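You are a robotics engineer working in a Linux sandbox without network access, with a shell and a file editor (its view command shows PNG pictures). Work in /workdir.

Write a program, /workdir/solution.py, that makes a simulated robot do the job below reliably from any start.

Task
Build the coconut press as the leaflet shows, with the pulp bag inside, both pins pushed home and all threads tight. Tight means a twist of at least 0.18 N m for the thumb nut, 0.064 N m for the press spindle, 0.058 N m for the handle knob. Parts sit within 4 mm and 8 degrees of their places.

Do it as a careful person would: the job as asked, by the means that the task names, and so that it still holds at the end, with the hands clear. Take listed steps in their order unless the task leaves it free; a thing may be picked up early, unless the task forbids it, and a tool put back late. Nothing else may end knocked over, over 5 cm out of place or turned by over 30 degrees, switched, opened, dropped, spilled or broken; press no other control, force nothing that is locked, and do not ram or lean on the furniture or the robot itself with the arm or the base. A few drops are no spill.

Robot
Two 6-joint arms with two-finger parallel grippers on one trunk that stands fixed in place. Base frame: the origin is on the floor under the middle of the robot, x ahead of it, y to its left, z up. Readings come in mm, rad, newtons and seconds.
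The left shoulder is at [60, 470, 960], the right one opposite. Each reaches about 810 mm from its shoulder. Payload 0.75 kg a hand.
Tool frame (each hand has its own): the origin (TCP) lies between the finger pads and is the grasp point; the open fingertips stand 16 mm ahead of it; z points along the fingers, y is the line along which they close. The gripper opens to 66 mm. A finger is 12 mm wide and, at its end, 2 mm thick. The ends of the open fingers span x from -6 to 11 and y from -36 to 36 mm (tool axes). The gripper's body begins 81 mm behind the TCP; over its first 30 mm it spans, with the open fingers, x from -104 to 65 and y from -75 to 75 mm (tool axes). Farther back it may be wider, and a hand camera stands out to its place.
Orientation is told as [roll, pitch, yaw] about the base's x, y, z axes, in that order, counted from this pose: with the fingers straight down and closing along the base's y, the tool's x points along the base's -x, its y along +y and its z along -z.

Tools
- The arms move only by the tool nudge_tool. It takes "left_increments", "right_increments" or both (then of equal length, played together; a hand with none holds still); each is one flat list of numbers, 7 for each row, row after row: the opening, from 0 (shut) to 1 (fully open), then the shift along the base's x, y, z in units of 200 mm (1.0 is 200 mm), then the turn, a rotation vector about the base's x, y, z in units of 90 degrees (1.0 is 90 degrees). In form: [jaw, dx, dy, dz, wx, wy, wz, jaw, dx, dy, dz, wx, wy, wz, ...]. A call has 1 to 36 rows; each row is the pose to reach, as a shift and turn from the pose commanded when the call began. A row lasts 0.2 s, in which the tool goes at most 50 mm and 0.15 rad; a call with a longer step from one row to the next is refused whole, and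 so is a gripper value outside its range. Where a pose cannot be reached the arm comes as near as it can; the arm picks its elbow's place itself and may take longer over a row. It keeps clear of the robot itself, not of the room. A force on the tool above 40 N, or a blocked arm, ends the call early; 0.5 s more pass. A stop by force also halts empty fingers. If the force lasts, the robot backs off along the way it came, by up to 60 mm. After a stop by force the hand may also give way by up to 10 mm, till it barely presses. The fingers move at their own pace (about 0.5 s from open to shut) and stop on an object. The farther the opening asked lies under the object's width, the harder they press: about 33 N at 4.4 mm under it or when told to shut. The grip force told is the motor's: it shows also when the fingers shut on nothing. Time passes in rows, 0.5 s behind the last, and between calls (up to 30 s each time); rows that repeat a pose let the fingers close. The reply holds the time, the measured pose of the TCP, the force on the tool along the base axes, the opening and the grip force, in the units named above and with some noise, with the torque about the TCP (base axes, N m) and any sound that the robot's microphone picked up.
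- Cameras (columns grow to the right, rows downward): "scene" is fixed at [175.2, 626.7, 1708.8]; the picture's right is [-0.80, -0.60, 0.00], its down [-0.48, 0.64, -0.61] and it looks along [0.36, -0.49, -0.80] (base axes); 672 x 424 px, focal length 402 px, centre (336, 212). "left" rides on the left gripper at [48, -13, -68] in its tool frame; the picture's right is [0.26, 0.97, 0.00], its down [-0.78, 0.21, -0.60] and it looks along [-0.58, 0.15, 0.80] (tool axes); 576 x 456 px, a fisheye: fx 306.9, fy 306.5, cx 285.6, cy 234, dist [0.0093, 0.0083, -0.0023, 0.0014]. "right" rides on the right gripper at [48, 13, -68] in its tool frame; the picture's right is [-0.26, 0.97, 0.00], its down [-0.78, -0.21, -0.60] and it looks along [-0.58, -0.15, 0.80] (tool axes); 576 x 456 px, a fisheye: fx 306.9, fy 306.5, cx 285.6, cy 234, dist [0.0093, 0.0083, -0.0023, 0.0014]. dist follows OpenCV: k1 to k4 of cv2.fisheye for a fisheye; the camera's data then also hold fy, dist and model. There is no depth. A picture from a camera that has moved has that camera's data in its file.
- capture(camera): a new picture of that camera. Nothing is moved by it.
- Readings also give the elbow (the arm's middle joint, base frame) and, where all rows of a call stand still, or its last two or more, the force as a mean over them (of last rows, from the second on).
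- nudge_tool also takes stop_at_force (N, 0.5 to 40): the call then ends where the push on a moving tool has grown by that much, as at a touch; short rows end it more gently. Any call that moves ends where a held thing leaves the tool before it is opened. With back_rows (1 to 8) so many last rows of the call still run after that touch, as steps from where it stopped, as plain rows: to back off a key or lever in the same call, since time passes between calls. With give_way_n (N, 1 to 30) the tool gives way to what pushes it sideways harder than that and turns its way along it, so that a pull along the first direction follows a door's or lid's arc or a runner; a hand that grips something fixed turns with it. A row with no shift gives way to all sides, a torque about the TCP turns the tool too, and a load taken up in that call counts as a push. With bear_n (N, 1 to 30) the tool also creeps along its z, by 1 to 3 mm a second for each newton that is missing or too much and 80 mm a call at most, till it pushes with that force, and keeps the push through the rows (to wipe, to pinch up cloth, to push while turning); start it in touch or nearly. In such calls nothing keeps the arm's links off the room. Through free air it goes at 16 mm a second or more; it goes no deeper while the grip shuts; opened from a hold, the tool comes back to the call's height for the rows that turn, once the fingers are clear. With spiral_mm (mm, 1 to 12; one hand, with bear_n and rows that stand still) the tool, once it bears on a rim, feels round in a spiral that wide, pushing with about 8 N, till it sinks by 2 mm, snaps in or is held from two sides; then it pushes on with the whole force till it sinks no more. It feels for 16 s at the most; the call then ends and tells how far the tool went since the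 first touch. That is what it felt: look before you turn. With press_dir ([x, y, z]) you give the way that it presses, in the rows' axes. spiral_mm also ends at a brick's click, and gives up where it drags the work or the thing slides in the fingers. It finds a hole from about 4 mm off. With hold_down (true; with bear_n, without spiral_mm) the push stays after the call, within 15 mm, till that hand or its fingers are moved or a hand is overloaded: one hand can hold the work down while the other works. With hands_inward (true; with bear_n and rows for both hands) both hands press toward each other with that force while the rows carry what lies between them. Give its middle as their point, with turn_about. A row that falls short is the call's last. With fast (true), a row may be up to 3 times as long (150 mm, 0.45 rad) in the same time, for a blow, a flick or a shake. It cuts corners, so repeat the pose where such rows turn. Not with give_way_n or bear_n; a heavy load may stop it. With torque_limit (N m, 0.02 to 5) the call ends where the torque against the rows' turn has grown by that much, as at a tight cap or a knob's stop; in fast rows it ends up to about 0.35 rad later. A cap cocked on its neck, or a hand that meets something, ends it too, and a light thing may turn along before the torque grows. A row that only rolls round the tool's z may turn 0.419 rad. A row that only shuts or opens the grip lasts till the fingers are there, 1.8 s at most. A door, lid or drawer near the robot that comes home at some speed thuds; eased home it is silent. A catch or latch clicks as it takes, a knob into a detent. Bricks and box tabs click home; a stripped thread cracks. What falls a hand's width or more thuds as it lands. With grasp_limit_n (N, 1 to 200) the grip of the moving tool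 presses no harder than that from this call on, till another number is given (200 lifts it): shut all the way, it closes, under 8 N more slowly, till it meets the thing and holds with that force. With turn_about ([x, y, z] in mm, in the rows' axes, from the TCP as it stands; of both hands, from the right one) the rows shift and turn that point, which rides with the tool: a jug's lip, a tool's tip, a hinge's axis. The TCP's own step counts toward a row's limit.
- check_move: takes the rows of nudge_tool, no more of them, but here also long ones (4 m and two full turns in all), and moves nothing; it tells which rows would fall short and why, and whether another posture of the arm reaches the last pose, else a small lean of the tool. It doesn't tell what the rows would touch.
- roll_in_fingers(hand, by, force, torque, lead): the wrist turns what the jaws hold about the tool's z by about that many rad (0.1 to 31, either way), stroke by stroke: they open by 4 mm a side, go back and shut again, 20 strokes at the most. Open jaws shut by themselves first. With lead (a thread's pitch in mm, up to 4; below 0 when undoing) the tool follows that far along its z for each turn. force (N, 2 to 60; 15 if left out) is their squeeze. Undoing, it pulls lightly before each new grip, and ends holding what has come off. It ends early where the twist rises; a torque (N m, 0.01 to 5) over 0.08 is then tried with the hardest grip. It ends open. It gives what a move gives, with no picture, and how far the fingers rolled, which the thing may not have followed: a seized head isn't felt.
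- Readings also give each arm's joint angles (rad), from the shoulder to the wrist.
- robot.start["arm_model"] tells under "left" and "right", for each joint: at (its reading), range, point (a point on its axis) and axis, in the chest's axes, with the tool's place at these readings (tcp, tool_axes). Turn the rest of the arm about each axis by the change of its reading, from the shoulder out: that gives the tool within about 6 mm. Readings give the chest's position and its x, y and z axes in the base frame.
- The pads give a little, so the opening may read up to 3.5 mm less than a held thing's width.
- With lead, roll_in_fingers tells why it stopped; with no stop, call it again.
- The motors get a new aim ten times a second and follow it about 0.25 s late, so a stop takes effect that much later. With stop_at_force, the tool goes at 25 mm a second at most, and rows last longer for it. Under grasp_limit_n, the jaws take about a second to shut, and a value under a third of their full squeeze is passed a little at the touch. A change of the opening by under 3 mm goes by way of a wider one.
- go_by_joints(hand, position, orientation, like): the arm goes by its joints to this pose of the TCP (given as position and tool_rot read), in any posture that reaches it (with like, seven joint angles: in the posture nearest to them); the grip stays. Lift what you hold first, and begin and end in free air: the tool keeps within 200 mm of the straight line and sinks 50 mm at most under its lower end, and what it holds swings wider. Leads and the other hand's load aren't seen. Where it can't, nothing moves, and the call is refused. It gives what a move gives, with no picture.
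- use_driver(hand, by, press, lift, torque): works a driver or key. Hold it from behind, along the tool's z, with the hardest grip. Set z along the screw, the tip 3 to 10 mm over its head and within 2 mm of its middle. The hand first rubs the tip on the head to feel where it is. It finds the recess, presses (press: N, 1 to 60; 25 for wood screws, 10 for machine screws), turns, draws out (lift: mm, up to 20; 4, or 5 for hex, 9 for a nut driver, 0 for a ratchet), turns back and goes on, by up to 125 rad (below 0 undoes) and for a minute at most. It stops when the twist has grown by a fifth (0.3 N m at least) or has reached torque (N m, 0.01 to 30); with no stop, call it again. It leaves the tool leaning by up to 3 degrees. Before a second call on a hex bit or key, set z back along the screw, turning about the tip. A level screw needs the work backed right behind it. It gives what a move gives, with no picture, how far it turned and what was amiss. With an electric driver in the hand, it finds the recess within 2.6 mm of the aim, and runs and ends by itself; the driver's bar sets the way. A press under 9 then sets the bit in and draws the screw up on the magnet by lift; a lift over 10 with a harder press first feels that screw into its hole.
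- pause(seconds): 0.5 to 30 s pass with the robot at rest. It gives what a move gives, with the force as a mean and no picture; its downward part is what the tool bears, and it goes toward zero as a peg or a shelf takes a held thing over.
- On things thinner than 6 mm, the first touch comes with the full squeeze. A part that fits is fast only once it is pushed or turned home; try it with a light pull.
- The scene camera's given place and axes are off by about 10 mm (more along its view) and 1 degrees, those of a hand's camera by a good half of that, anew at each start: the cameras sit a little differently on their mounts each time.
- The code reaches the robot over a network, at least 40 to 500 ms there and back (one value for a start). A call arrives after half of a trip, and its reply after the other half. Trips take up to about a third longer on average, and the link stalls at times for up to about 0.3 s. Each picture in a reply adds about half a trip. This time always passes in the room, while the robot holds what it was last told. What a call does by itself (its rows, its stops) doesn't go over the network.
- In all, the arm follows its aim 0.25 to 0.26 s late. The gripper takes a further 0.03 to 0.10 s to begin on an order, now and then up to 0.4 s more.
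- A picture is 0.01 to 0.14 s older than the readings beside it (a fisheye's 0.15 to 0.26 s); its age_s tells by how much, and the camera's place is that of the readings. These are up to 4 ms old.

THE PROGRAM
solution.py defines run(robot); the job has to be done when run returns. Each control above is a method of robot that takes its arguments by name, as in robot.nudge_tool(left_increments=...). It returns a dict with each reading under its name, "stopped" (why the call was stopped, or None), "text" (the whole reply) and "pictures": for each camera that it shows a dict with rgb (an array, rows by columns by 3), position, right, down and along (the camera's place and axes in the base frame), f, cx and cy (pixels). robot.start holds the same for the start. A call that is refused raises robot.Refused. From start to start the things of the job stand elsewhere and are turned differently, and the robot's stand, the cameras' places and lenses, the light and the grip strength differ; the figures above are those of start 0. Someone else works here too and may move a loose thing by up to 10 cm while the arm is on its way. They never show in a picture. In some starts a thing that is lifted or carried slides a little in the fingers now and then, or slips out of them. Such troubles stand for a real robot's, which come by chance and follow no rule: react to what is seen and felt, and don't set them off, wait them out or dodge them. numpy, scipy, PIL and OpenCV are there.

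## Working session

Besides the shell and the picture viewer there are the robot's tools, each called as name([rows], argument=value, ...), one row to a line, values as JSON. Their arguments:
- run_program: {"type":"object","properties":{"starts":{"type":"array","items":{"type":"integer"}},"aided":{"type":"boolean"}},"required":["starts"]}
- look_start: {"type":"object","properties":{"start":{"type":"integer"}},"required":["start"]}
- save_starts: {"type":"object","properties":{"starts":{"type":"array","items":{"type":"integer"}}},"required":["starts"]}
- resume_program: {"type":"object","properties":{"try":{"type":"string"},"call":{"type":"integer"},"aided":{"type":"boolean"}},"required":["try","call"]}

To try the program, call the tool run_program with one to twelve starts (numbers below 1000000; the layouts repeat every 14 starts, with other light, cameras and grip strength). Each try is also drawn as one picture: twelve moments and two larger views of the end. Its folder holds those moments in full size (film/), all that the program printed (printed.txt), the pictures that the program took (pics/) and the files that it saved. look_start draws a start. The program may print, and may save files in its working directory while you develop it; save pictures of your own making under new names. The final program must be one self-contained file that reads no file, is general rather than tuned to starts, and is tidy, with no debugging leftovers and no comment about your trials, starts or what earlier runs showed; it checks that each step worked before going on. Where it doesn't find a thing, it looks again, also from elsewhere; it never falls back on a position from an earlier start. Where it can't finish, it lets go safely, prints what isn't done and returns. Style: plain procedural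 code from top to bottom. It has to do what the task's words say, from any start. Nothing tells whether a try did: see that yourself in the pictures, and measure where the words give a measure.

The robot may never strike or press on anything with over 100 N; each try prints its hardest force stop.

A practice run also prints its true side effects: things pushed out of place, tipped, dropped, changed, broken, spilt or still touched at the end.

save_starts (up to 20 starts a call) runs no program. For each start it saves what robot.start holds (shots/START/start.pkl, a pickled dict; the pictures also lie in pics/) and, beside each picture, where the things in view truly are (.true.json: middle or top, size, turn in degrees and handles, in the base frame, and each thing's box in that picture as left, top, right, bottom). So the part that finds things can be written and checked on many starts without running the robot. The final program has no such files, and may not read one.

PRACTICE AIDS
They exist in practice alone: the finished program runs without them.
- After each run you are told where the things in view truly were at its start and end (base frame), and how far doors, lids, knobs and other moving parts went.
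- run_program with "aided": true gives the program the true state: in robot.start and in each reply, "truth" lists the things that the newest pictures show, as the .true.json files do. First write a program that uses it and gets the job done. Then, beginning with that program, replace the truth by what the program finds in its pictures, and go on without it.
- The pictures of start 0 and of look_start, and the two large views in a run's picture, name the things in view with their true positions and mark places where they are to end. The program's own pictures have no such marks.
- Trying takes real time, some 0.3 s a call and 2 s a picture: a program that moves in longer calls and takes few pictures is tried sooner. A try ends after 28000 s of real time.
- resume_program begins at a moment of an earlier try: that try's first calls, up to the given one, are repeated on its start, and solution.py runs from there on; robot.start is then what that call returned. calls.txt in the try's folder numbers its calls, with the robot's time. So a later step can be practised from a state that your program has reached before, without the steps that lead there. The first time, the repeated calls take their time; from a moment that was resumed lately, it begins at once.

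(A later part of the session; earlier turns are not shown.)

```bash
cd /workdir; wc -l src/*.py; cat solution.py; cat src/a_core.py
```

```text
  248 src/a_core.py
  129 src/b_shapes.py
  276 src/c_see.py
  156 src/d_find.py
  195 src/e_move.py
  132 src/f_survey.py
  243 src/g_hold.py
  101 src/h_fit.py
   80 src/i_build.py
 1560 total
import sys; sys.path.insert(0,'/workdir/dev')
from harness import *
@guarded
def run(robot):
    S,tap=begin(robot,*eval(open('/workdir/dev/from').read()))
    for n in S.ORDER[:14]:
        if not S.PART[n]['built']: tap.checkpoint(n);S.PART[n]['lost']=False;S.install(n)
    tap.checkpoint('end')
"""Build the coconut press with two arms, guided by the two hand cameras.

Lengths are in mm, angles in rad, poses are 4 x 4 matrices. The arms are read with an error of some degrees, so one
Kalman filter keeps the errors of both arms and the poses of all parts, fed by fitting edge models to the pictures.
"""
import cv2
import numpy as np
from scipy.spatial.transform import Rotation

HANDS = ('left', 'right')
OTHER = {'left': 'right', 'right': 'left'}
SIDE = {'left': -1, 'right': 1}
SHOULDER = {'left': np.array([60., 470, 960]), 'right': np.array([60., -470, 960])}
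ELBOW_OFFSET, LINK, WRIST_TO_TCP, FULL_OPEN = 59.55, 300., 199.74, 66.
JOINT_LOW = np.array([-0.9, -1.3, 0.2, -2.3, 0.28, -2.9])
JOINT_HIGH = np.array([1.7, 1.15, 2.85, 2.3, 2.08, 2.9])
JOINT_STIFFNESS = np.array([200., 265, 227, 78, 37, 10.4]) * 1000
JOINT_PLAY = np.array([2., 2, 2.5, 4, 4, 6]) / 1000
JOINT_FRICTION = np.array([2.4, 6.5, 6, 2.4, 3.2, 2.8]) / 1000
SAG = np.array([[0, 54, 0, 0, 0, 0], [0, 46.5, 18.5, 0, 0, 0], [0, 22, 9, 41, 23.5, 0]]) / 1e6
LEARN_LIMIT = np.array([[1, 6, 3, 1, 1, 1], [1.5, 6, 3, 1, 1, 1]]) / 1000
REACH = 594.
TABLE = 740.
DEG = np.pi / 180
UP = np.array([0., 0, 1])
inv, norm = np.linalg.inv, np.linalg.norm

RIG = {}
ARM = {}
PART = {}
FILTER = {}


class Failed(Exception):
    """A step did not work."""


def note(*words, seen=None):  #DEV
    pass  #DEV


# ---------------------------------------------------------------- poses and kinematics

def shift(v):
    v = np.asarray(v, float)
    T = np.tile(np.eye(4), v.shape[:-1] + (1, 1))
    T[..., :3, 3] = v
    return T


def turn(axis, angle):
    angle = np.asarray(angle, float)
    T = np.tile(np.eye(4), angle.shape + (1, 1))
    i, j = (axis + 1) % 3, (axis + 2) % 3
    T[..., i, i] = T[..., j, j] = np.cos(angle)
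    T[..., j, i] = np.sin(angle)
    T[..., i, j] = -T[..., j, i]
    return T


def spin(vector):
    T = np.eye(4)
    T[:3, :3] = cv2.Rodrigues(np.array(vector, float))[0]
    return T


def apply(T, points):
    """Points (n x 3) carried by one pose or by a stack of poses."""
    return points @ np.swapaxes(T[..., :3, :3], -1, -2) + T[..., None, :3, 3]


def at(T, point):
    return T[..., :3, :3] @ np.asarray(point, float) + T[..., :3, 3]


def twisted(T, twist):
    """The pose shifted by twist[:3] and turned about its own origin by twist[3:]."""
    out = spin(twist[3:]) @ T
    out[:3, 3] = T[:3, 3] + twist[:3]
    return out


def twist_between(A, B):
    return np.r_[B[:3, 3] - A[:3, 3], Rotation.from_matrix(B[:3, :3] @ A[:3, :3].T).as_rotvec()]


def lever(offset):
    """Matrix that turns a twist about one point into the same twist about a point that far off."""
    M = np.eye(6)
    M[:3, 3:] = np.cross(np.eye(3), offset).T
    return M


def tool_pose(point, heading, tilt, roll=0.):
    """Fingers down, then leant by tilt so that they point toward heading."""
    return shift(point) @ turn(2, heading) @ turn(1, -np.asarray(tilt)) @ turn(2, roll) @ turn(1, np.pi)


def frames(h, q):
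    """The frames of the six joints and of the tool."""
    s = SIDE[h]
    out = [shift(SHOULDER[h]) @ turn(2, s * q[..., 0])]
    out.append(out[-1] @ turn(1, q[..., 1]))
    out.append(out[-1] @ shift((ELBOW_OFFSET, 0, LINK)) @ turn(1, q[..., 2] - np.pi / 2))
    out.append(out[-1] @ shift((LINK, 0, 0)) @ turn(0, s * q[..., 3]))
    out.append(out[-1] @ turn(1, q[..., 4]))
    out.append(out[-1] @ turn(0, s * q[..., 5]))
    out.append(out[-1] @ shift((WRIST_TO_TCP, 0, 0)) @ turn(1, np.pi / 2))
    return out


def forward(h, q):
    return frames(h, q)[6]


def inverse(h, T):
    """Joint angles for tool poses, and how far the wrist then is from the shoulder."""
    wrist = T[..., :3, 3] - WRIST_TO_TCP * T[..., :3, 2] - SHOULDER[h]
    far, upper, crook = norm(wrist, axis=-1), np.hypot(ELBOW_OFFSET, LINK), np.arctan2(ELBOW_OFFSET, LINK)
    waist = np.arctan2(wrist[..., 1], wrist[..., 0])
    bend = np.arccos(np.clip((far ** 2 - upper ** 2 - LINK ** 2) / (2 * upper * LINK), -1, 1))
    shoulder = np.arccos(wrist[..., 2] / far) - np.arctan2(LINK * np.sin(bend), upper + LINK * np.cos(bend)) - crook
    M = turn(1, np.pi / 2 - shoulder - bend - crook) @ turn(2, -waist) @ T @ turn(1, -np.pi / 2)
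    s = SIDE[h]
    return np.stack([s * waist, shoulder, bend + crook, s * np.arctan2(M[..., 1, 0], -M[..., 2, 0]),
                     np.arccos(np.clip(M[..., 0, 0], -1, 1)), s * np.arctan2(M[..., 0, 1], M[..., 0, 2])], -1), far


def jacobian(h, q, point):
    """Twist of the hand about the point, per joint angle."""
    F = frames(h, q)
    s = SIDE[h]
    axes = np.array([s * F[0][:3, 2], F[1][:3, 1], F[2][:3, 1], s * F[3][:3, 0], F[4][:3, 1], s * F[5][:3, 0]])
    return np.r_[np.cross(axes, point - np.array([T[:3, 3] for T in F[:6]])).T, axes.T]


# ---------------------------------------------------------------- talking to the robot

def take_reply(reply):
    """Keep a reply; the coarse joint readings are refined by the finer reading of the tool's pose."""
    RIG['reply'] = reply
    for h in HANDS:
        q = np.delete(reply[h + '_joint angles'], 2)
        read = shift(reply[h + '_position']) @ turn(1, np.pi)
        read[:3, :3] = Rotation.from_euler('xyz', reply[h + '_tool_rot']).as_matrix() @ read[:3, :3]
        T = forward(h, q)
        weight = np.repeat([10., 2000], 3)
        rows = np.r_[jacobian(h, q, T[:3, 3]) * weight[:, None], 1600 * np.eye(6)]
        q = q + np.linalg.lstsq(rows, np.r_[twist_between(T, read) * weight, np.zeros(6)], rcond=None)[0]
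        ARM[h].update(read=q, width=reply[h + '_width'])


def joint_error(h):
    """What the true joint angles have beyond their readings."""
    x = FILTER['x'][ARM[h]['slot']]
    return x[6:12] + x[12:]


def joints(h):
    return ARM[h]['read'] + joint_error(h)


def tool(h):
    return forward(h, joints(h))


def lead(h, q, way):
    """How far the command must be ahead of joints that move in the given directions, against sag and friction."""
    F = frames(h, q)
    arms = np.diff([jacobian(h, q, F[k][:3, 3])[2] for k in (2, 3, 6)], axis=0, prepend=0)
    sag = (SAG * arms).sum(0) + ARM[h]['load'] * arms.sum(0) / JOINT_STIFFNESS
    friction = JOINT_FRICTION + (0, 0.53 * abs(sag[1]), 0, 0, 0, 0)
    learnt = ARM[h]['learnt']
    return learnt[0] + sag + way * (friction + learnt[1])


def play(h, commands):
    """Send joint commands, one a row. Tells whether they ran to their end."""
    arm = ARM[h]
    poses = [arm['command']]
    for T in forward(h, np.array(commands)):
        last, gap = poses[-1], twist_between(poses[-1], T)
        count = int(max(norm(gap[:3]) / 49, norm(gap[3:]) / 0.148)) + 1
        poses += [twisted(last, gap * (i + 1) / count) for i in range(count)]
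    for first in range(1, len(poses), 36):
        batch = poses[first:first + 36]
        rows = [np.r_[arm['jaw'] / FULL_OPEN, twist_between(arm['command'], T) / np.repeat([200, np.pi / 2], 3)]
                for T in batch]
        take_reply(RIG['robot'].nudge_tool(**{h + '_increments': np.ravel(rows).tolist()}))
        arm['command'] = batch[-1]
        if RIG['reply']['stopped']:
            note('STOPPED', RIG['reply']['stopped'])  #DEV
            arm['command'] = forward(h, arm['read'])
            return False
    return True


def send(h, path, learn=0., extra=0.):
    """Go through true joint angles, one a row, and end with no strain on the joints. extra adds to the commands."""
    arm = ARM[h]
    path = np.vstack([arm['read'], path - joint_error(h)])
    ways = [np.zeros(6)]
    for step in np.diff(path, axis=0):
        ways.append(np.clip(ways[-1] + step / 0.0008, -1, 1))
    commands = [q + lead(h, q, way) + extra for q, way in zip(path, ways[1:2] + ways[1:])]
    if not play(h, commands + [commands[-1], path[-1] + lead(h, path[-1], 0)]):
        return False
    miss = learn * np.clip(path[-1] - arm['read'], -0.008, 0.008) * (np.abs(ways[-1]) > 0.99)
    arm['learnt'] = np.clip(arm['learnt'] + np.array([miss, miss * ways[-1]]) / 2, -LEARN_LIMIT, LEARN_LIMIT)
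    return True


def joint_line(h, start, end, pace=1.):
    """Joint angles from start to end, one a row, easing in and out."""
    probe = forward(h, np.linspace(start, end, 9))
    steps = np.array([twist_between(A, B) for A, B in zip(probe, probe[1:])])
    rows = 8 * max(norm(steps[:, :3], axis=1).max() / 44, norm(steps[:, 3:], axis=1).max() / 0.138) / pace
    weights = np.r_[0.5, np.ones(int(rows)), 0.5, 0.15]
    return start + np.outer(np.cumsum(weights) / weights.sum(), end - start)


def set_jaw(h, opening, force=200):
    """Open or shut the fingers; the arm keeps its command."""
    if opening and ARM[h]['jaw'] == min(opening, FULL_OPEN):
        return
    ARM[h]['jaw'] = min(opening, FULL_OPEN)
    rows = [ARM[h]['jaw'] / FULL_OPEN, 0, 0, 0, 0, 0, 0] * 2
    take_reply(RIG['robot'].nudge_tool(**{h + '_increments': rows}, grasp_limit_n=force))


def start_up(robot):
    """Set up the state, and give each arm a command that is known exactly."""
    cv2.setNumThreads(1)
    RIG.update(robot=robot, random=np.random.default_rng(0))
    PART.clear()
    spread = np.tile(np.r_[4, 4, 6, [0.01] * 3, [0.014] * 3, [0.04] * 3, JOINT_PLAY], 2)
    FILTER.update(x=np.zeros(36), cov=np.diag(spread ** 2))
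    for k, h in enumerate(HANDS):
        ARM[h] = dict(slot=np.arange(18) + 18 * k, jaw=FULL_OPEN, learnt=np.zeros((2, 6)), seen_from=np.zeros(6),
                      gain=np.ones(3), load=0.)
    take_reply(robot.start)
    for h in HANDS:
        T = shift((0, 0, 10)) @ forward(h, ARM[h]['read'])
        angles = Rotation.from_matrix((T @ turn(1, np.pi))[:3, :3]).as_euler('xyz')
        take_reply(robot.go_by_joints(hand=h, position=T[:3, 3].tolist(), orientation=angles.tolist()))
        ARM[h]['command'] = T
```

```bash
cd /workdir; cat src/e_move.py src/g_hold.py
```

```text
# ---------------------------------------------------------------- moving without bumping into things

FINGER_BALLS = np.array([(x, y, z, r) for xs, y, z, r in (
    ((-0.2, 3, 6.2), 1.5, 14.2, 1.8), ((-1.5, 3, 6.5), 3.2, 9, 3), ((-2.5, 6), 5.5, 1, 5), ((-5, 6), 9, -10, 7.5),
    ((-8, 7), 13, -22, 10), ((-12, 10), 15.5, -36, 11), ((-16, 0, 16), 18, -50, 12), ((-10, 10), 18, -64, 12))
    for x in xs])
HAND_BALLS = np.array([(0, y, -84, 24) for y in (-60, -30, 0, 30, 60)] + [
    (51, 14, -79, 20), (30, 10, -97, 22), (-92, 0, -114, 35), (-60, 0, -114, 34), (-10, 0, -110, 39), (0, 0, -155, 38),
    (0, 0, -200, 42)])


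def hand_balls(h, T, opening):
    """Centres and radii of balls that cover the hand, for a stack of tool poses."""
    finger = FINGER_BALLS + (0, min(opening, FULL_OPEN) / 2, 0, 0)
    hand = np.vstack([finger, finger * (1, -1, 1, 1), HAND_BALLS * (1, SIDE[h], 1, 1)])
    return apply(T, hand[:, :3]), hand[:, 3]


def balls(h, q, opening):
    """The same for hand and forearm, for a stack of joint angles."""
    F = frames(h, q)
    hand, radii = hand_balls(h, F[6], opening)
    elbow, wrist = F[2][:, None, :3, 3], F[3][:, None, :3, 3]
    forearm = elbow + (wrist - elbow) * np.linspace(0, 0.85, 6)[:, None]
    return np.concatenate([hand, forearm], 1), np.r_[radii, np.full(6, 45)]


def distance(points, solids):
    """Signed distance from points to the nearest of some solids."""
    nearest = np.full(points.shape[:-1], np.inf)
    for is_round, x, y, a, b, z0, z1 in solids:
        dx, dy = points[..., 0] - x, points[..., 1] - y
        r = np.hypot(dx, dy)
        sides = [np.maximum(r - b, a - r) if a else r - b] if is_round else [np.abs(dx) - a, np.abs(dy) - b]
        gaps = np.array(sides + [np.maximum(points[..., 2] - z1, z0 - points[..., 2])])
        nearest = np.minimum(nearest, norm(np.maximum(gaps, 0), axis=0) + np.minimum(gaps.max(0), 0))
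    return nearest


def held(h):
    return next((name for name, part in PART.items() if part['holder'] == h), None)


def gaps_to_room(points, radii, skip=()):
    """For each set of balls, its gap to the table, the wall, the trunk and every part that stands about."""
    gaps = [(gap - radii).min(1) for gap in (points[..., 2] - TABLE, points[..., 1] + 680,
                                             norm(points[..., :2], axis=-1) - 120)]
    for name, part in PART.items():
        if name not in skip and not part['lost']:
            local = apply(inv(pose(name)), points)
            gap = norm(local, axis=-1) - shape_of(name)['radius'] - radii
            near = gap < 30
            gap[near] = distance(local[near], shape_of(name)['solids']) - np.broadcast_to(radii, gap.shape)[near]
            gaps.append(gap.min(1))
    return np.array(gaps)


def gap_between(one, other):
    (A, a), (B, b) = one, other
    square = (A * A).sum(-1)[..., None] + (B * B).sum(-1)[..., None, :] - 2 * A @ np.swapaxes(B, -1, -2)
    return (np.sqrt(np.maximum(square, 0)) - a[:, None] - b).min((-1, -2))


def clearance(h, q):
    """The least gap of the arm and its load to anything else, for a stack of joint angles."""
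    points, radii = balls(h, q, ARM[h]['width'])
    load, other = held(h), OTHER[h]
    if load:
        edges = shape_of(load)['edges'][::2]
        points = np.concatenate([points, apply(forward(h, q) @ PART[load]['T'], edges[:, :3])], 1)
        radii = np.r_[radii, np.abs(edges[:, 6])]
    return np.minimum(gaps_to_room(points, radii, (load,)).min(0),
                      gap_between((points, radii), balls(other, joints(other)[None], ARM[other]['width'])))


def strain(h, T):
    """How awkward tool poses are for the arm; infinite where it cannot take them."""
    q, far = inverse(h, T)
    margin = np.concatenate([np.minimum(q - JOINT_LOW, JOINT_HIGH - q) / 0.12, (REACH - far[..., None]) / 9], -1)
    return np.where(margin.min(-1) > 0, np.exp(-np.maximum(margin, 0)).sum(-1) + 0.03 * (q[..., 3] ** 2), np.inf)


def effort(h, T, opening, skip=()):
    """The strain of a stack of tool poses, and a cost for coming near things."""
    cost = strain(h, T)
    fine = np.isfinite(cost)
    if fine.any():
        gaps = gaps_to_room(*balls(h, inverse(h, T[fine])[0], opening), skip)
        cost[fine] += np.where(gaps.min(0) > -2, (np.exp(-np.maximum(gaps, 0) / 4) + 3 * np.maximum(-gaps, 0)).sum(0), np.inf)
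    return cost


def find_route(h, start, end):
    """Joint angles to go through so as to keep clear; near its ends the way may be as tight as they are."""
    ends = np.array([start, end])
    tips, gaps, random = forward(h, ends)[:, :3, 3], clearance(h, ends), RIG['random']

    def is_free(a, b, slope):
        q = np.linspace(a, b, int(np.abs((b - a) * (45, 45, 35, 20, 20, 12)).max()) + 3)
        needed = gaps - 1.5 + slope * norm(forward(h, q)[:, None, :3, 3] - tips, axis=-1)
        return np.all(clearance(h, q) > np.minimum(needed.min(1), 170 * slope))

    def raised(q, rise, scatter):
        T = forward(h, q)
        inward = (SHOULDER[h] - T[:3, 3]) * (1, 1, 0)
        ways = np.array([UP, inward / norm(inward), -T[:3, 2], random.normal(size=3)])
        T = shift(rise * ((1, 0.25, 0, 0) + scatter * random.random(4) * (-1, 1, 1, 1)) @ ways) @ T
        return np.clip(inverse(h, T)[0], JOINT_LOW + (0, 0, 0.35, 0, 0, 0), JOINT_HIGH)

    trees = [[start]], [[end]]
    for attempt in range(-1, 600):
        slope, side = 0.13 if attempt < 200 else 0.06, attempt % 2
        if attempt >= 0:
            branch = trees[side][random.integers(len(trees[side])) * (attempt > 7)]
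            q = raised(branch[-1], (40, 80, 130, 190)[attempt // 2 % 4], attempt > 7)
            q = q + (ends[1 - side] - q) * random.random(6) * (len(branch) > 1)
            if not is_free(branch[-1], q, slope):
                continue
            trees[side].append(branch + [q])
        for other in sorted(trees[1 - side], key=lambda branch: norm(branch[-1] - trees[side][-1][-1]))[:3]:
            if is_free(trees[side][-1][-1], other[-1], slope):
                return (trees[side][-1] + other[::-1])[::1 - 2 * side]
    raise Failed('there is no free way for the %s arm' % h)


def travel(h, T):
    """Bring the tool to a pose through free air."""
    route = find_route(h, joints(h), inverse(h, T)[0])
    if not send(h, np.vstack([joint_line(h, a, b, 0.7 if held(h) else 1) for a, b in zip(route, route[1:])]), 0.1):
        raise Failed('the %s arm was stopped on its way' % h)


def glide(h, T, step=10., learn=0.15):
    """Move the tool along a straight line."""
    start = tool(h)
    twist = twist_between(start, T)
    count = int(max(norm(twist[:3]), 150 * norm(twist[3:])) / step) + 2
    shares = np.r_[np.arange(1, count) / (count - 0.7), 1]
    if not send(h, inverse(h, np.array([twisted(start, twist * share) for share in shares]))[0], learn):
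        raise Failed('the %s arm was stopped' % h)


def small_steps(h, point, shifts):
    """Joint angles that shift a point at the hand by the three big joints, which move finer than the wrist."""
    q = joints(h)
    return q + np.pad(np.asarray(shifts) @ inv(jacobian(h, q, point)[:3, :3]).T, ((0, 0), (0, 3)))


def trim(h, local, target, tolerance=0.5, loose_axis=(0, 0, 0)):
    """Bring a point that rides with the tool to its target: each big joint is urged harder till it creeps there."""
    urge, weight = np.full((3, 6), 0.75), np.eye(3) - 0.65 * np.outer(loose_axis, loose_axis)
    for attempt in range(10):
        point, q = at(tool(h), local), ARM[h]['read']
        miss, J = weight @ (target - point), weight @ jacobian(h, joints(h), point)[:3]
        note('  trim', target - point)  #DEV
        if norm(miss) < tolerance * (1 + attempt / 10):
            return
        steps = [np.linalg.lstsq(np.r_[J * (*use, 0, 0, 0), 25 * np.eye(6)], np.r_[miss, np.zeros(6)], rcond=None)[0].round(6)
                 for use in np.ndindex(2, 2, 2)][1:]
        step = min(steps, key=lambda step: norm(miss - J @ step) + 0.25 * np.count_nonzero(step))
        way, used = np.sign(step), (np.sign(step).astype(int), np.arange(6))
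        rest = q + lead(h, q, 0)
        kept = rest + np.clip(inverse(h, ARM[h]['command'])[0] - rest, -JOINT_FRICTION / 2, JOINT_FRICTION / 2)
        push = np.where(way, q + step + lead(h, q, way * urge[used]), kept)
        play(h, [push, push, np.where(way, rest + step / 2, kept)])
        short = way * (q + step - ARM[h]['read']) / (lead(h, q, 1) - lead(h, q, 0))
        urge[used] += np.clip(0.7 * short, -0.3, 0.25) + 0.05 * np.sign(short)


def park(h):
    if norm(tool(h)[:3, 3] - (260, -430 * SIDE[h], 1050)) > 30:
        travel(h, tool_pose((260, -430 * SIDE[h], 1050), 0, 0))


def view_poses(point, far, tilts=(0, 15, 30, 45)):
    """Tool poses that have the point in the free part of the picture, at about that distance from the fingers."""
    heading, tilt, roll = np.meshgrid(np.arange(0, 360, 30), tilts, np.arange(0, 360, 45))
    return tool_pose(point, *(DEG * np.array([heading, tilt, roll]).reshape(3, -1))) @ shift((0.25 * far - 10, 0, -far))


def look_at(point, far, hands=HANDS, unlike=()):
    """A picture of the point from an easy pose that differs from those of the given pictures."""
    poses = view_poses(point, far)
    sameness = sum(2 * np.exp(-norm(poses[:, :3, :3] - pic['tool'][:3, :3], axis=(1, 2)))
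                   + 2 * np.exp(-3 * norm(poses[:, :3, 2] - pic['tool'][:3, 2], axis=1)) for pic in unlike)
    costs = np.array([effort(h, poses, ARM[h]['width']) + effort(h, shift((0, 0, -15)) @ poses, FULL_OPEN)
                      + sameness + 2 * (1 + poses[:, 2, 2]) for h in hands])
    k, best = np.unravel_index(costs.argmin(), costs.shape)
    if not np.isfinite(costs.min()):
        raise Failed('no camera can be brought there')
    park(OTHER[hands[k]])
    travel(hands[k], poses[best])
    return snap(hands[k])


# ---------------------------------------------------------------- choosing a grasp, and taking hold

PAD = np.array([3., 0, 9])
BACK_OFF = 45.
ROUND, TWOFOLD, ONE_WAY = np.arange(0, 360, 15), (0, 180), (0,)
STEEP, ANY_TILT = np.arange(-45, 46, 5), np.arange(-70, 71, 5)


def rim(radius, z, wall, angles=(90,), cost=0.):
    return [((radius * np.cos(a * DEG), radius * np.sin(a * DEG), z), a + way, wall, cost) for a in angles for way in (-90, 90)]


# For each kind: the turns that leave it alike, the tilts of the tool, the squeeze in N, and the holds. A hold is
# where the lowest corner of the fingertips goes, the heading of the tool, the width there, and a cost.
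HOLDS = {
    'base': (ONE_WAY, STEEP, 200, [((*c, 32), a, 30, 0) for c in SOCKETS for a in (0, 90, 180, 270)]),
    'column': (TWOFOLD, np.arange(-100, 101, 10), 200,
               [((0, 0, z), a, 14, abs(z - 70) / 60) for z in (52, 70, 90, 110, 122) for a in (0, 90)]),
    'pin': (ROUND, np.r_[-135:-39:5, 40:136:5], 200, [((0, 0, 44), 0, 16, 0), ((0, 0, 14), 0, 5.6, 1)]),
    'cup': (ROUND, STEEP, 15, [((0, 0, 16), 0, 53, 0)] + rim(26, 16, 1.5, cost=1.5)),
    'sieve': (ROUND, STEEP, 15, [((0, 0, 11), 0, 56.2, 0)] + rim(26.5, 12, 3.2, cost=1)),
    'pan': (ONE_WAY, STEEP, 200, rim(57.4, 6, 1.8, range(-60, 241, 15))),
    'dish': (ROUND, STEEP, 200, rim(51.75, 15, 1.5)),
    'barrel': (ROUND, STEEP, 200, rim(46.45, 52, 1.7)),
    'bag': (ROUND, STEEP, 200, [((0, 0, 42), 0, 16, 0)]),
    'disc': (ROUND, STEEP, 200, [((0, 0, 22), 0, 32, 0)]),
    'bar': (TWOFOLD, ANY_TILT, 200, [((x, 0, 2.5), 0, 30, (x / 25) ** 2) for x in range(-45, 46, 15)]),
    'washer': (ROUND, STEEP, 20, [((0, 0, 0.7), 0, 21.6, 0)]),
    'nut': (ROUND, STEEP, 200, [((0, 0, 2), 0, 27.4, 0)]),
    'spindle': (ROUND, ANY_TILT, 200, [((0, 0, 47), 0, 26.2, 0)]),
    'handle': (TWOFOLD, ANY_TILT, 200,
               [((0, 0, 1.5), 0, 23.4, 0)] + [((x, 0, 1.5), 0, 14, abs(x) / 50) for x in (-45, -25, 25, 45)]),
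    'knob': (ROUND, STEEP, 200, [((0, 0, 4), 0, 24, 0)]),
}


def grasps(name):
    """Tool poses in the part's frame, by like turn and by grasp, with each grasp's width and cost."""
    turns, tilts, _, holds = HOLDS[name.split()[0]]
    tilts = tilts * DEG
    rise = np.outer((16 - PAD[2]) * np.abs(np.cos(tilts)) + 5 * np.abs(np.sin(tilts)), UP)
    poses = np.vstack([tool_pose(point + rise, heading * DEG, tilts) @ shift(-PAD) for point, heading, _, _ in holds])
    slant = {'pin': 0.2 * (tilts > 0), 'column': 1.5 * np.cos(tilts - 0.1) ** 4}.get(name.split()[0], 2.5 * tilts ** 2)
    return (turn(2, np.multiply(turns, DEG))[:, None] @ poses, np.repeat([hold[2] for hold in holds], len(tilts)),
            np.concatenate([hold[3] + slant for hold in holds]))


def gape(width):
    return min(width + 13, FULL_OPEN)


def backed(T, far):
    """Tool poses drawn back and up in the plane between the fingers."""
    way = UP - T[..., :3, 1] * T[..., 2:3, 1] - T[..., :3, 2]
    return shift(far * way / norm(way, axis=-1, keepdims=True)) @ T


def grasp_costs(h, name, T, lift):
    """The cost of each grasp for coming to the part at that pose, and for moving it from there by lift."""
    poses, widths, _ = grasps(name)
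    costs, part = np.zeros(poses.shape[:2]), PART[name]
    PART[name] = dict(part, T=T, holder=None, lost=False)
    for width in set(widths):
        tools = (T @ poses[:, widths == width]).reshape(-1, 4, 4)
        cost = effort(h, tools, width + 7)
        for share, U, opening, skip in ((0.5, backed(tools, 12), gape(width), ()), (0.5, backed(tools, BACK_OFF), gape(width), ()),
                                        (0.3, shift(lift / 2) @ tools, width, (name,)), (0.5, shift(lift) @ tools, width, (name,))):
            fine = np.isfinite(cost)
            cost[fine] += share * effort(h, U[fine], opening, skip)
        costs[:, widths == width] = cost.reshape(len(poses), -1)
    PART[name] = part
    return costs


def sight(h, *names):
    """Take a picture, steady it on the big things, and tell which of the named parts are where they should be."""
    pic = snap(h)
    for name in ('fingers', 'base', 'rack', 'board'):
        if name not in names:
            observe(pic, name, 0.55)
    return [observe(pic, name) for name in names]


def slacken(name, mm, angle):
    """Allow for the part having moved by about so much."""
    part, low = PART[name], 0.1
    if part['holder']:
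        loosen(name, (mm, low * mm, mm, low * angle, angle, low * angle), PAD)
    elif name == 'base':
        loosen(name, mm * FLAT)
    else:
        loosen(name, (mm, mm, mm / 2, angle, angle, angle))


def reach_for(h, name, grasp, width):
    """Bring the open fingers round the part, looking at it on the way."""
    set_jaw(h, max(gape(width), 40))
    expected = pose(name) @ grasp
    travel(h, backed(expected, BACK_OFF))
    for far in (BACK_OFF, 17):
        if far < BACK_OFF:
            set_jaw(h, gape(width))
            glide(h, backed(pose(name) @ grasp, far))
        slacken(name, far / 25, far / 25 / shape_of(name)['radius'])
        seen = sight(h, name)[0]
        if far == BACK_OFF and not seen:
            PART[name]['doubt'] = True
            raise Failed('the %s is not where it was' % name)
        if norm(at(pose(name) @ grasp, PAD) - at(expected, PAD)) > 12:
            raise Failed('the %s has moved' % name)
    T = pose(name) @ grasp
    glide(h, T, 5)
    trim(h, PAD, at(T, PAD), 0.8)


def grip(h, name, grasp, width):
    """Shut the fingers on the part, which settles between them."""
    off = twist_between(np.eye(4), inv(tool(h) @ shift(PAD)) @ pose(name) @ grasp @ shift(PAD)) * (1, 0, 1, 0, 1, 0)
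    set_jaw(h, 0, HOLDS[name.split()[0]][2])
    note('grip', name, ARM[h]['width'], width, off[:3])  #DEV
    if not -4.5 < ARM[h]['width'] - width < 3:
        let_go(h, width)
        PART[name]['doubt'] = True
        raise Failed('the fingers missed the %s' % name)
    put(name, twisted(shift(PAD), off) @ shift(-PAD) @ inv(grasp), (0.3, 0.3, 0.3, 0, 0, 0), h)
    loosen(name, (0.7, 0, 0.7, 0.02, 0.03, 0.02), PAD)
    PART[name].update(width=ARM[h]['width'], built=False)


def check_hold(h, *others):
    """Look at the part in the fingers, in which it may have slid, and at some other parts."""
    name = held(h)
    for mm, angle in ((1.5, 0.04), (4, 0.15)):
        if ARM[h]['width'] > PART[name]['width'] - 4:
            slacken(name, mm, angle)
            seen = sight(h, name, *others)
            if seen[0]:
                return all(seen)
    put(name, pose(name), LOOSE)
    PART[name]['lost'] = True
    raise Failed('the %s slipped out of the fingers' % name)


def let_go(h, width, far=BACK_OFF):
    """Open the fingers and draw them back."""
    if held(h):
        put(held(h), pose(held(h)), LOOSE * (0.5, 0.5, 0.5, 0.3, 0.3, 0.3))
    T = tool(h)
    set_jaw(h, width + 8)
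    glide(h, backed(T, 18), 5)
    set_jaw(h, max(gape(width), 30))
    glide(h, backed(T, far))


def pick(h, name, grasp, width):
    park(OTHER[h])
    reach_for(h, name, grasp, width)
    grip(h, name, grasp, width)
    T = tool(h)
    for rise in (15, 32, 45) if name.startswith('column') else (40,):
        glide(h, shift(rise * UP) @ T, 6, 0)
    check_hold(h)


def best_grasp(name, start, goals, lift, hands=HANDS):
    """The cheapest hand and grasp to take the part from start to one of the goals: cost, hand, grasp and width."""
    poses, widths, own = grasps(name)
    options = []
    for h in hands:
        cost = grasp_costs(h, name, start, 45 * UP) + own
        if np.isfinite(cost).any():
            cost = cost + np.min([grasp_costs(h, name, goal, lift).min(0) for goal in goals], axis=0)
        i, k = np.unravel_index(cost.argmin(), cost.shape)
        options.append((cost[i, k], h, poses[i, k], widths[k]))
    note('grasp', name, [(o[1], round(float(o[0]), 1), round(np.arccos(-o[2][2, 2]) / DEG)) for o in options])  #DEV
    return min(options, key=lambda option: option[0])


def free_spots(name, keep_out=()):
    """Level places with room for the part and the fingers, those that both hands reach easily first."""
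    floor, size = ground(MAP), norm(shape_of(name)['edges'][:, :2], axis=1).max()
    patch = cv2.getStructuringElement(cv2.MORPH_ELLIPSE, (2 * int(size / CELL) + 9,) * 2)
    level = (cv2.dilate(floor, patch) == cv2.erode(floor, patch)) & (MAP[..., 0] > table_front() + size + 12)
    spots = np.dstack([MAP, floor])[::4, ::4][level[::4, ::4]]
    room = np.full(len(spots), np.inf)
    for other, T in [(n, pose(n)) for n, part in PART.items() if n != name and not part['lost']] + list(keep_out):
        solids = shape_of(other)['solids'][other in ('rack', 'board'):]
        room = np.minimum(room, distance(apply(inv(T), spots), solids - (0, 0, 0, 0, 0, 80, 0)) - size)
    cost = np.max([norm(spots - SHOULDER[h], axis=1) for h in HANDS], axis=0) + 4 * np.maximum(35 - room, 0)
    cost[room < 12] = np.inf
    out = []
    while len(out) < 5 and np.isfinite(cost.min()):
        out.append(shift(spots[cost.argmin()]))
        cost[norm(spots - out[-1][:3, 3], axis=1) < 45] = np.inf
    return out


def table_front():
    return pose('rack')[0, 3] - 200


def plan_hand_over(name, goals, lift):
    """A grasp for each hand, and a pose in the air at which the part goes from the one to the other."""
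    poses, widths, own = grasps(name)
    meetings = np.tile(np.eye(4), (900, 1, 1))
    meetings[:, :3, :3] = Rotation.random(900, random_state=1).as_matrix()
    meetings = shift((330, 0, 1020)) @ meetings @ shift(-at(poses, PAD).mean((0, 1)))
    best = (np.inf,)
    for h in HANDS:
        first = grasp_costs(h, name, pose(name), 45 * UP) + own
        second = np.min([grasp_costs(OTHER[h], name, goal, lift).min(0) for goal in goals], axis=0) + own
        pairs = first.min(0)[:, None] + second
        for k, m in zip(*np.unravel_index(np.argsort(pairs, axis=None)[:1500], pairs.shape)):
            if pairs[k, m] + 1.5 >= best[0]:
                break
            giving = poses[first[:, k].argmin(), k]
            gaps = np.min([gap_between(hand_balls(h, backed(giving, a)[None], widths[k] + 8),
                                       hand_balls(OTHER[h], backed(poses[:, m], b), gape(widths[m]) + b / 3))
                           for a, b in ((0, 0), (25, 0), (0, 20), (0, BACK_OFF))], axis=0)
            for j in np.argsort(-gaps)[:min(np.sum(gaps > 5), 3)]:
                cost = pairs[k, m] + 3 * np.exp(-gaps[j] / 10) + sum(
                    strain(hand, backed(meetings @ grasp, far)) / 2 + 0.2 * (1 + (meetings @ grasp)[:, 2, 2]) ** 2
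                    for hand, grasp in ((h, giving), (OTHER[h], poses[j, m])) for far in (0, BACK_OFF))
                for i in np.argsort(cost)[:5]:
                    arms = [balls(hand, inverse(hand, meetings[i:i + 1] @ grasp)[0], 30)
                            for hand, grasp in ((h, giving), (OTHER[h], poses[j, m]))]
                    if cost[i] < best[0] and min(gaps_to_room(*arm, (name,)).min() for arm in arms) > 25 and gap_between(*arms) > 0:
                        best = cost[i], h, giving, widths[k], meetings[i], poses[j, m], widths[m]
    note('hand over', name, best[0])  #DEV
    return best


def hand_over(name, h, giving, first_width, meeting, taking, width):
    pick(h, name, giving, first_width)
    travel(h, meeting @ inv(PART[name]['T']))
    check_hold(h)
    reach_for(OTHER[h], name, taking, width)
    grip(OTHER[h], name, taking, width)
    let_go(h, first_width)
    park(h)
    check_hold(OTHER[h])
```

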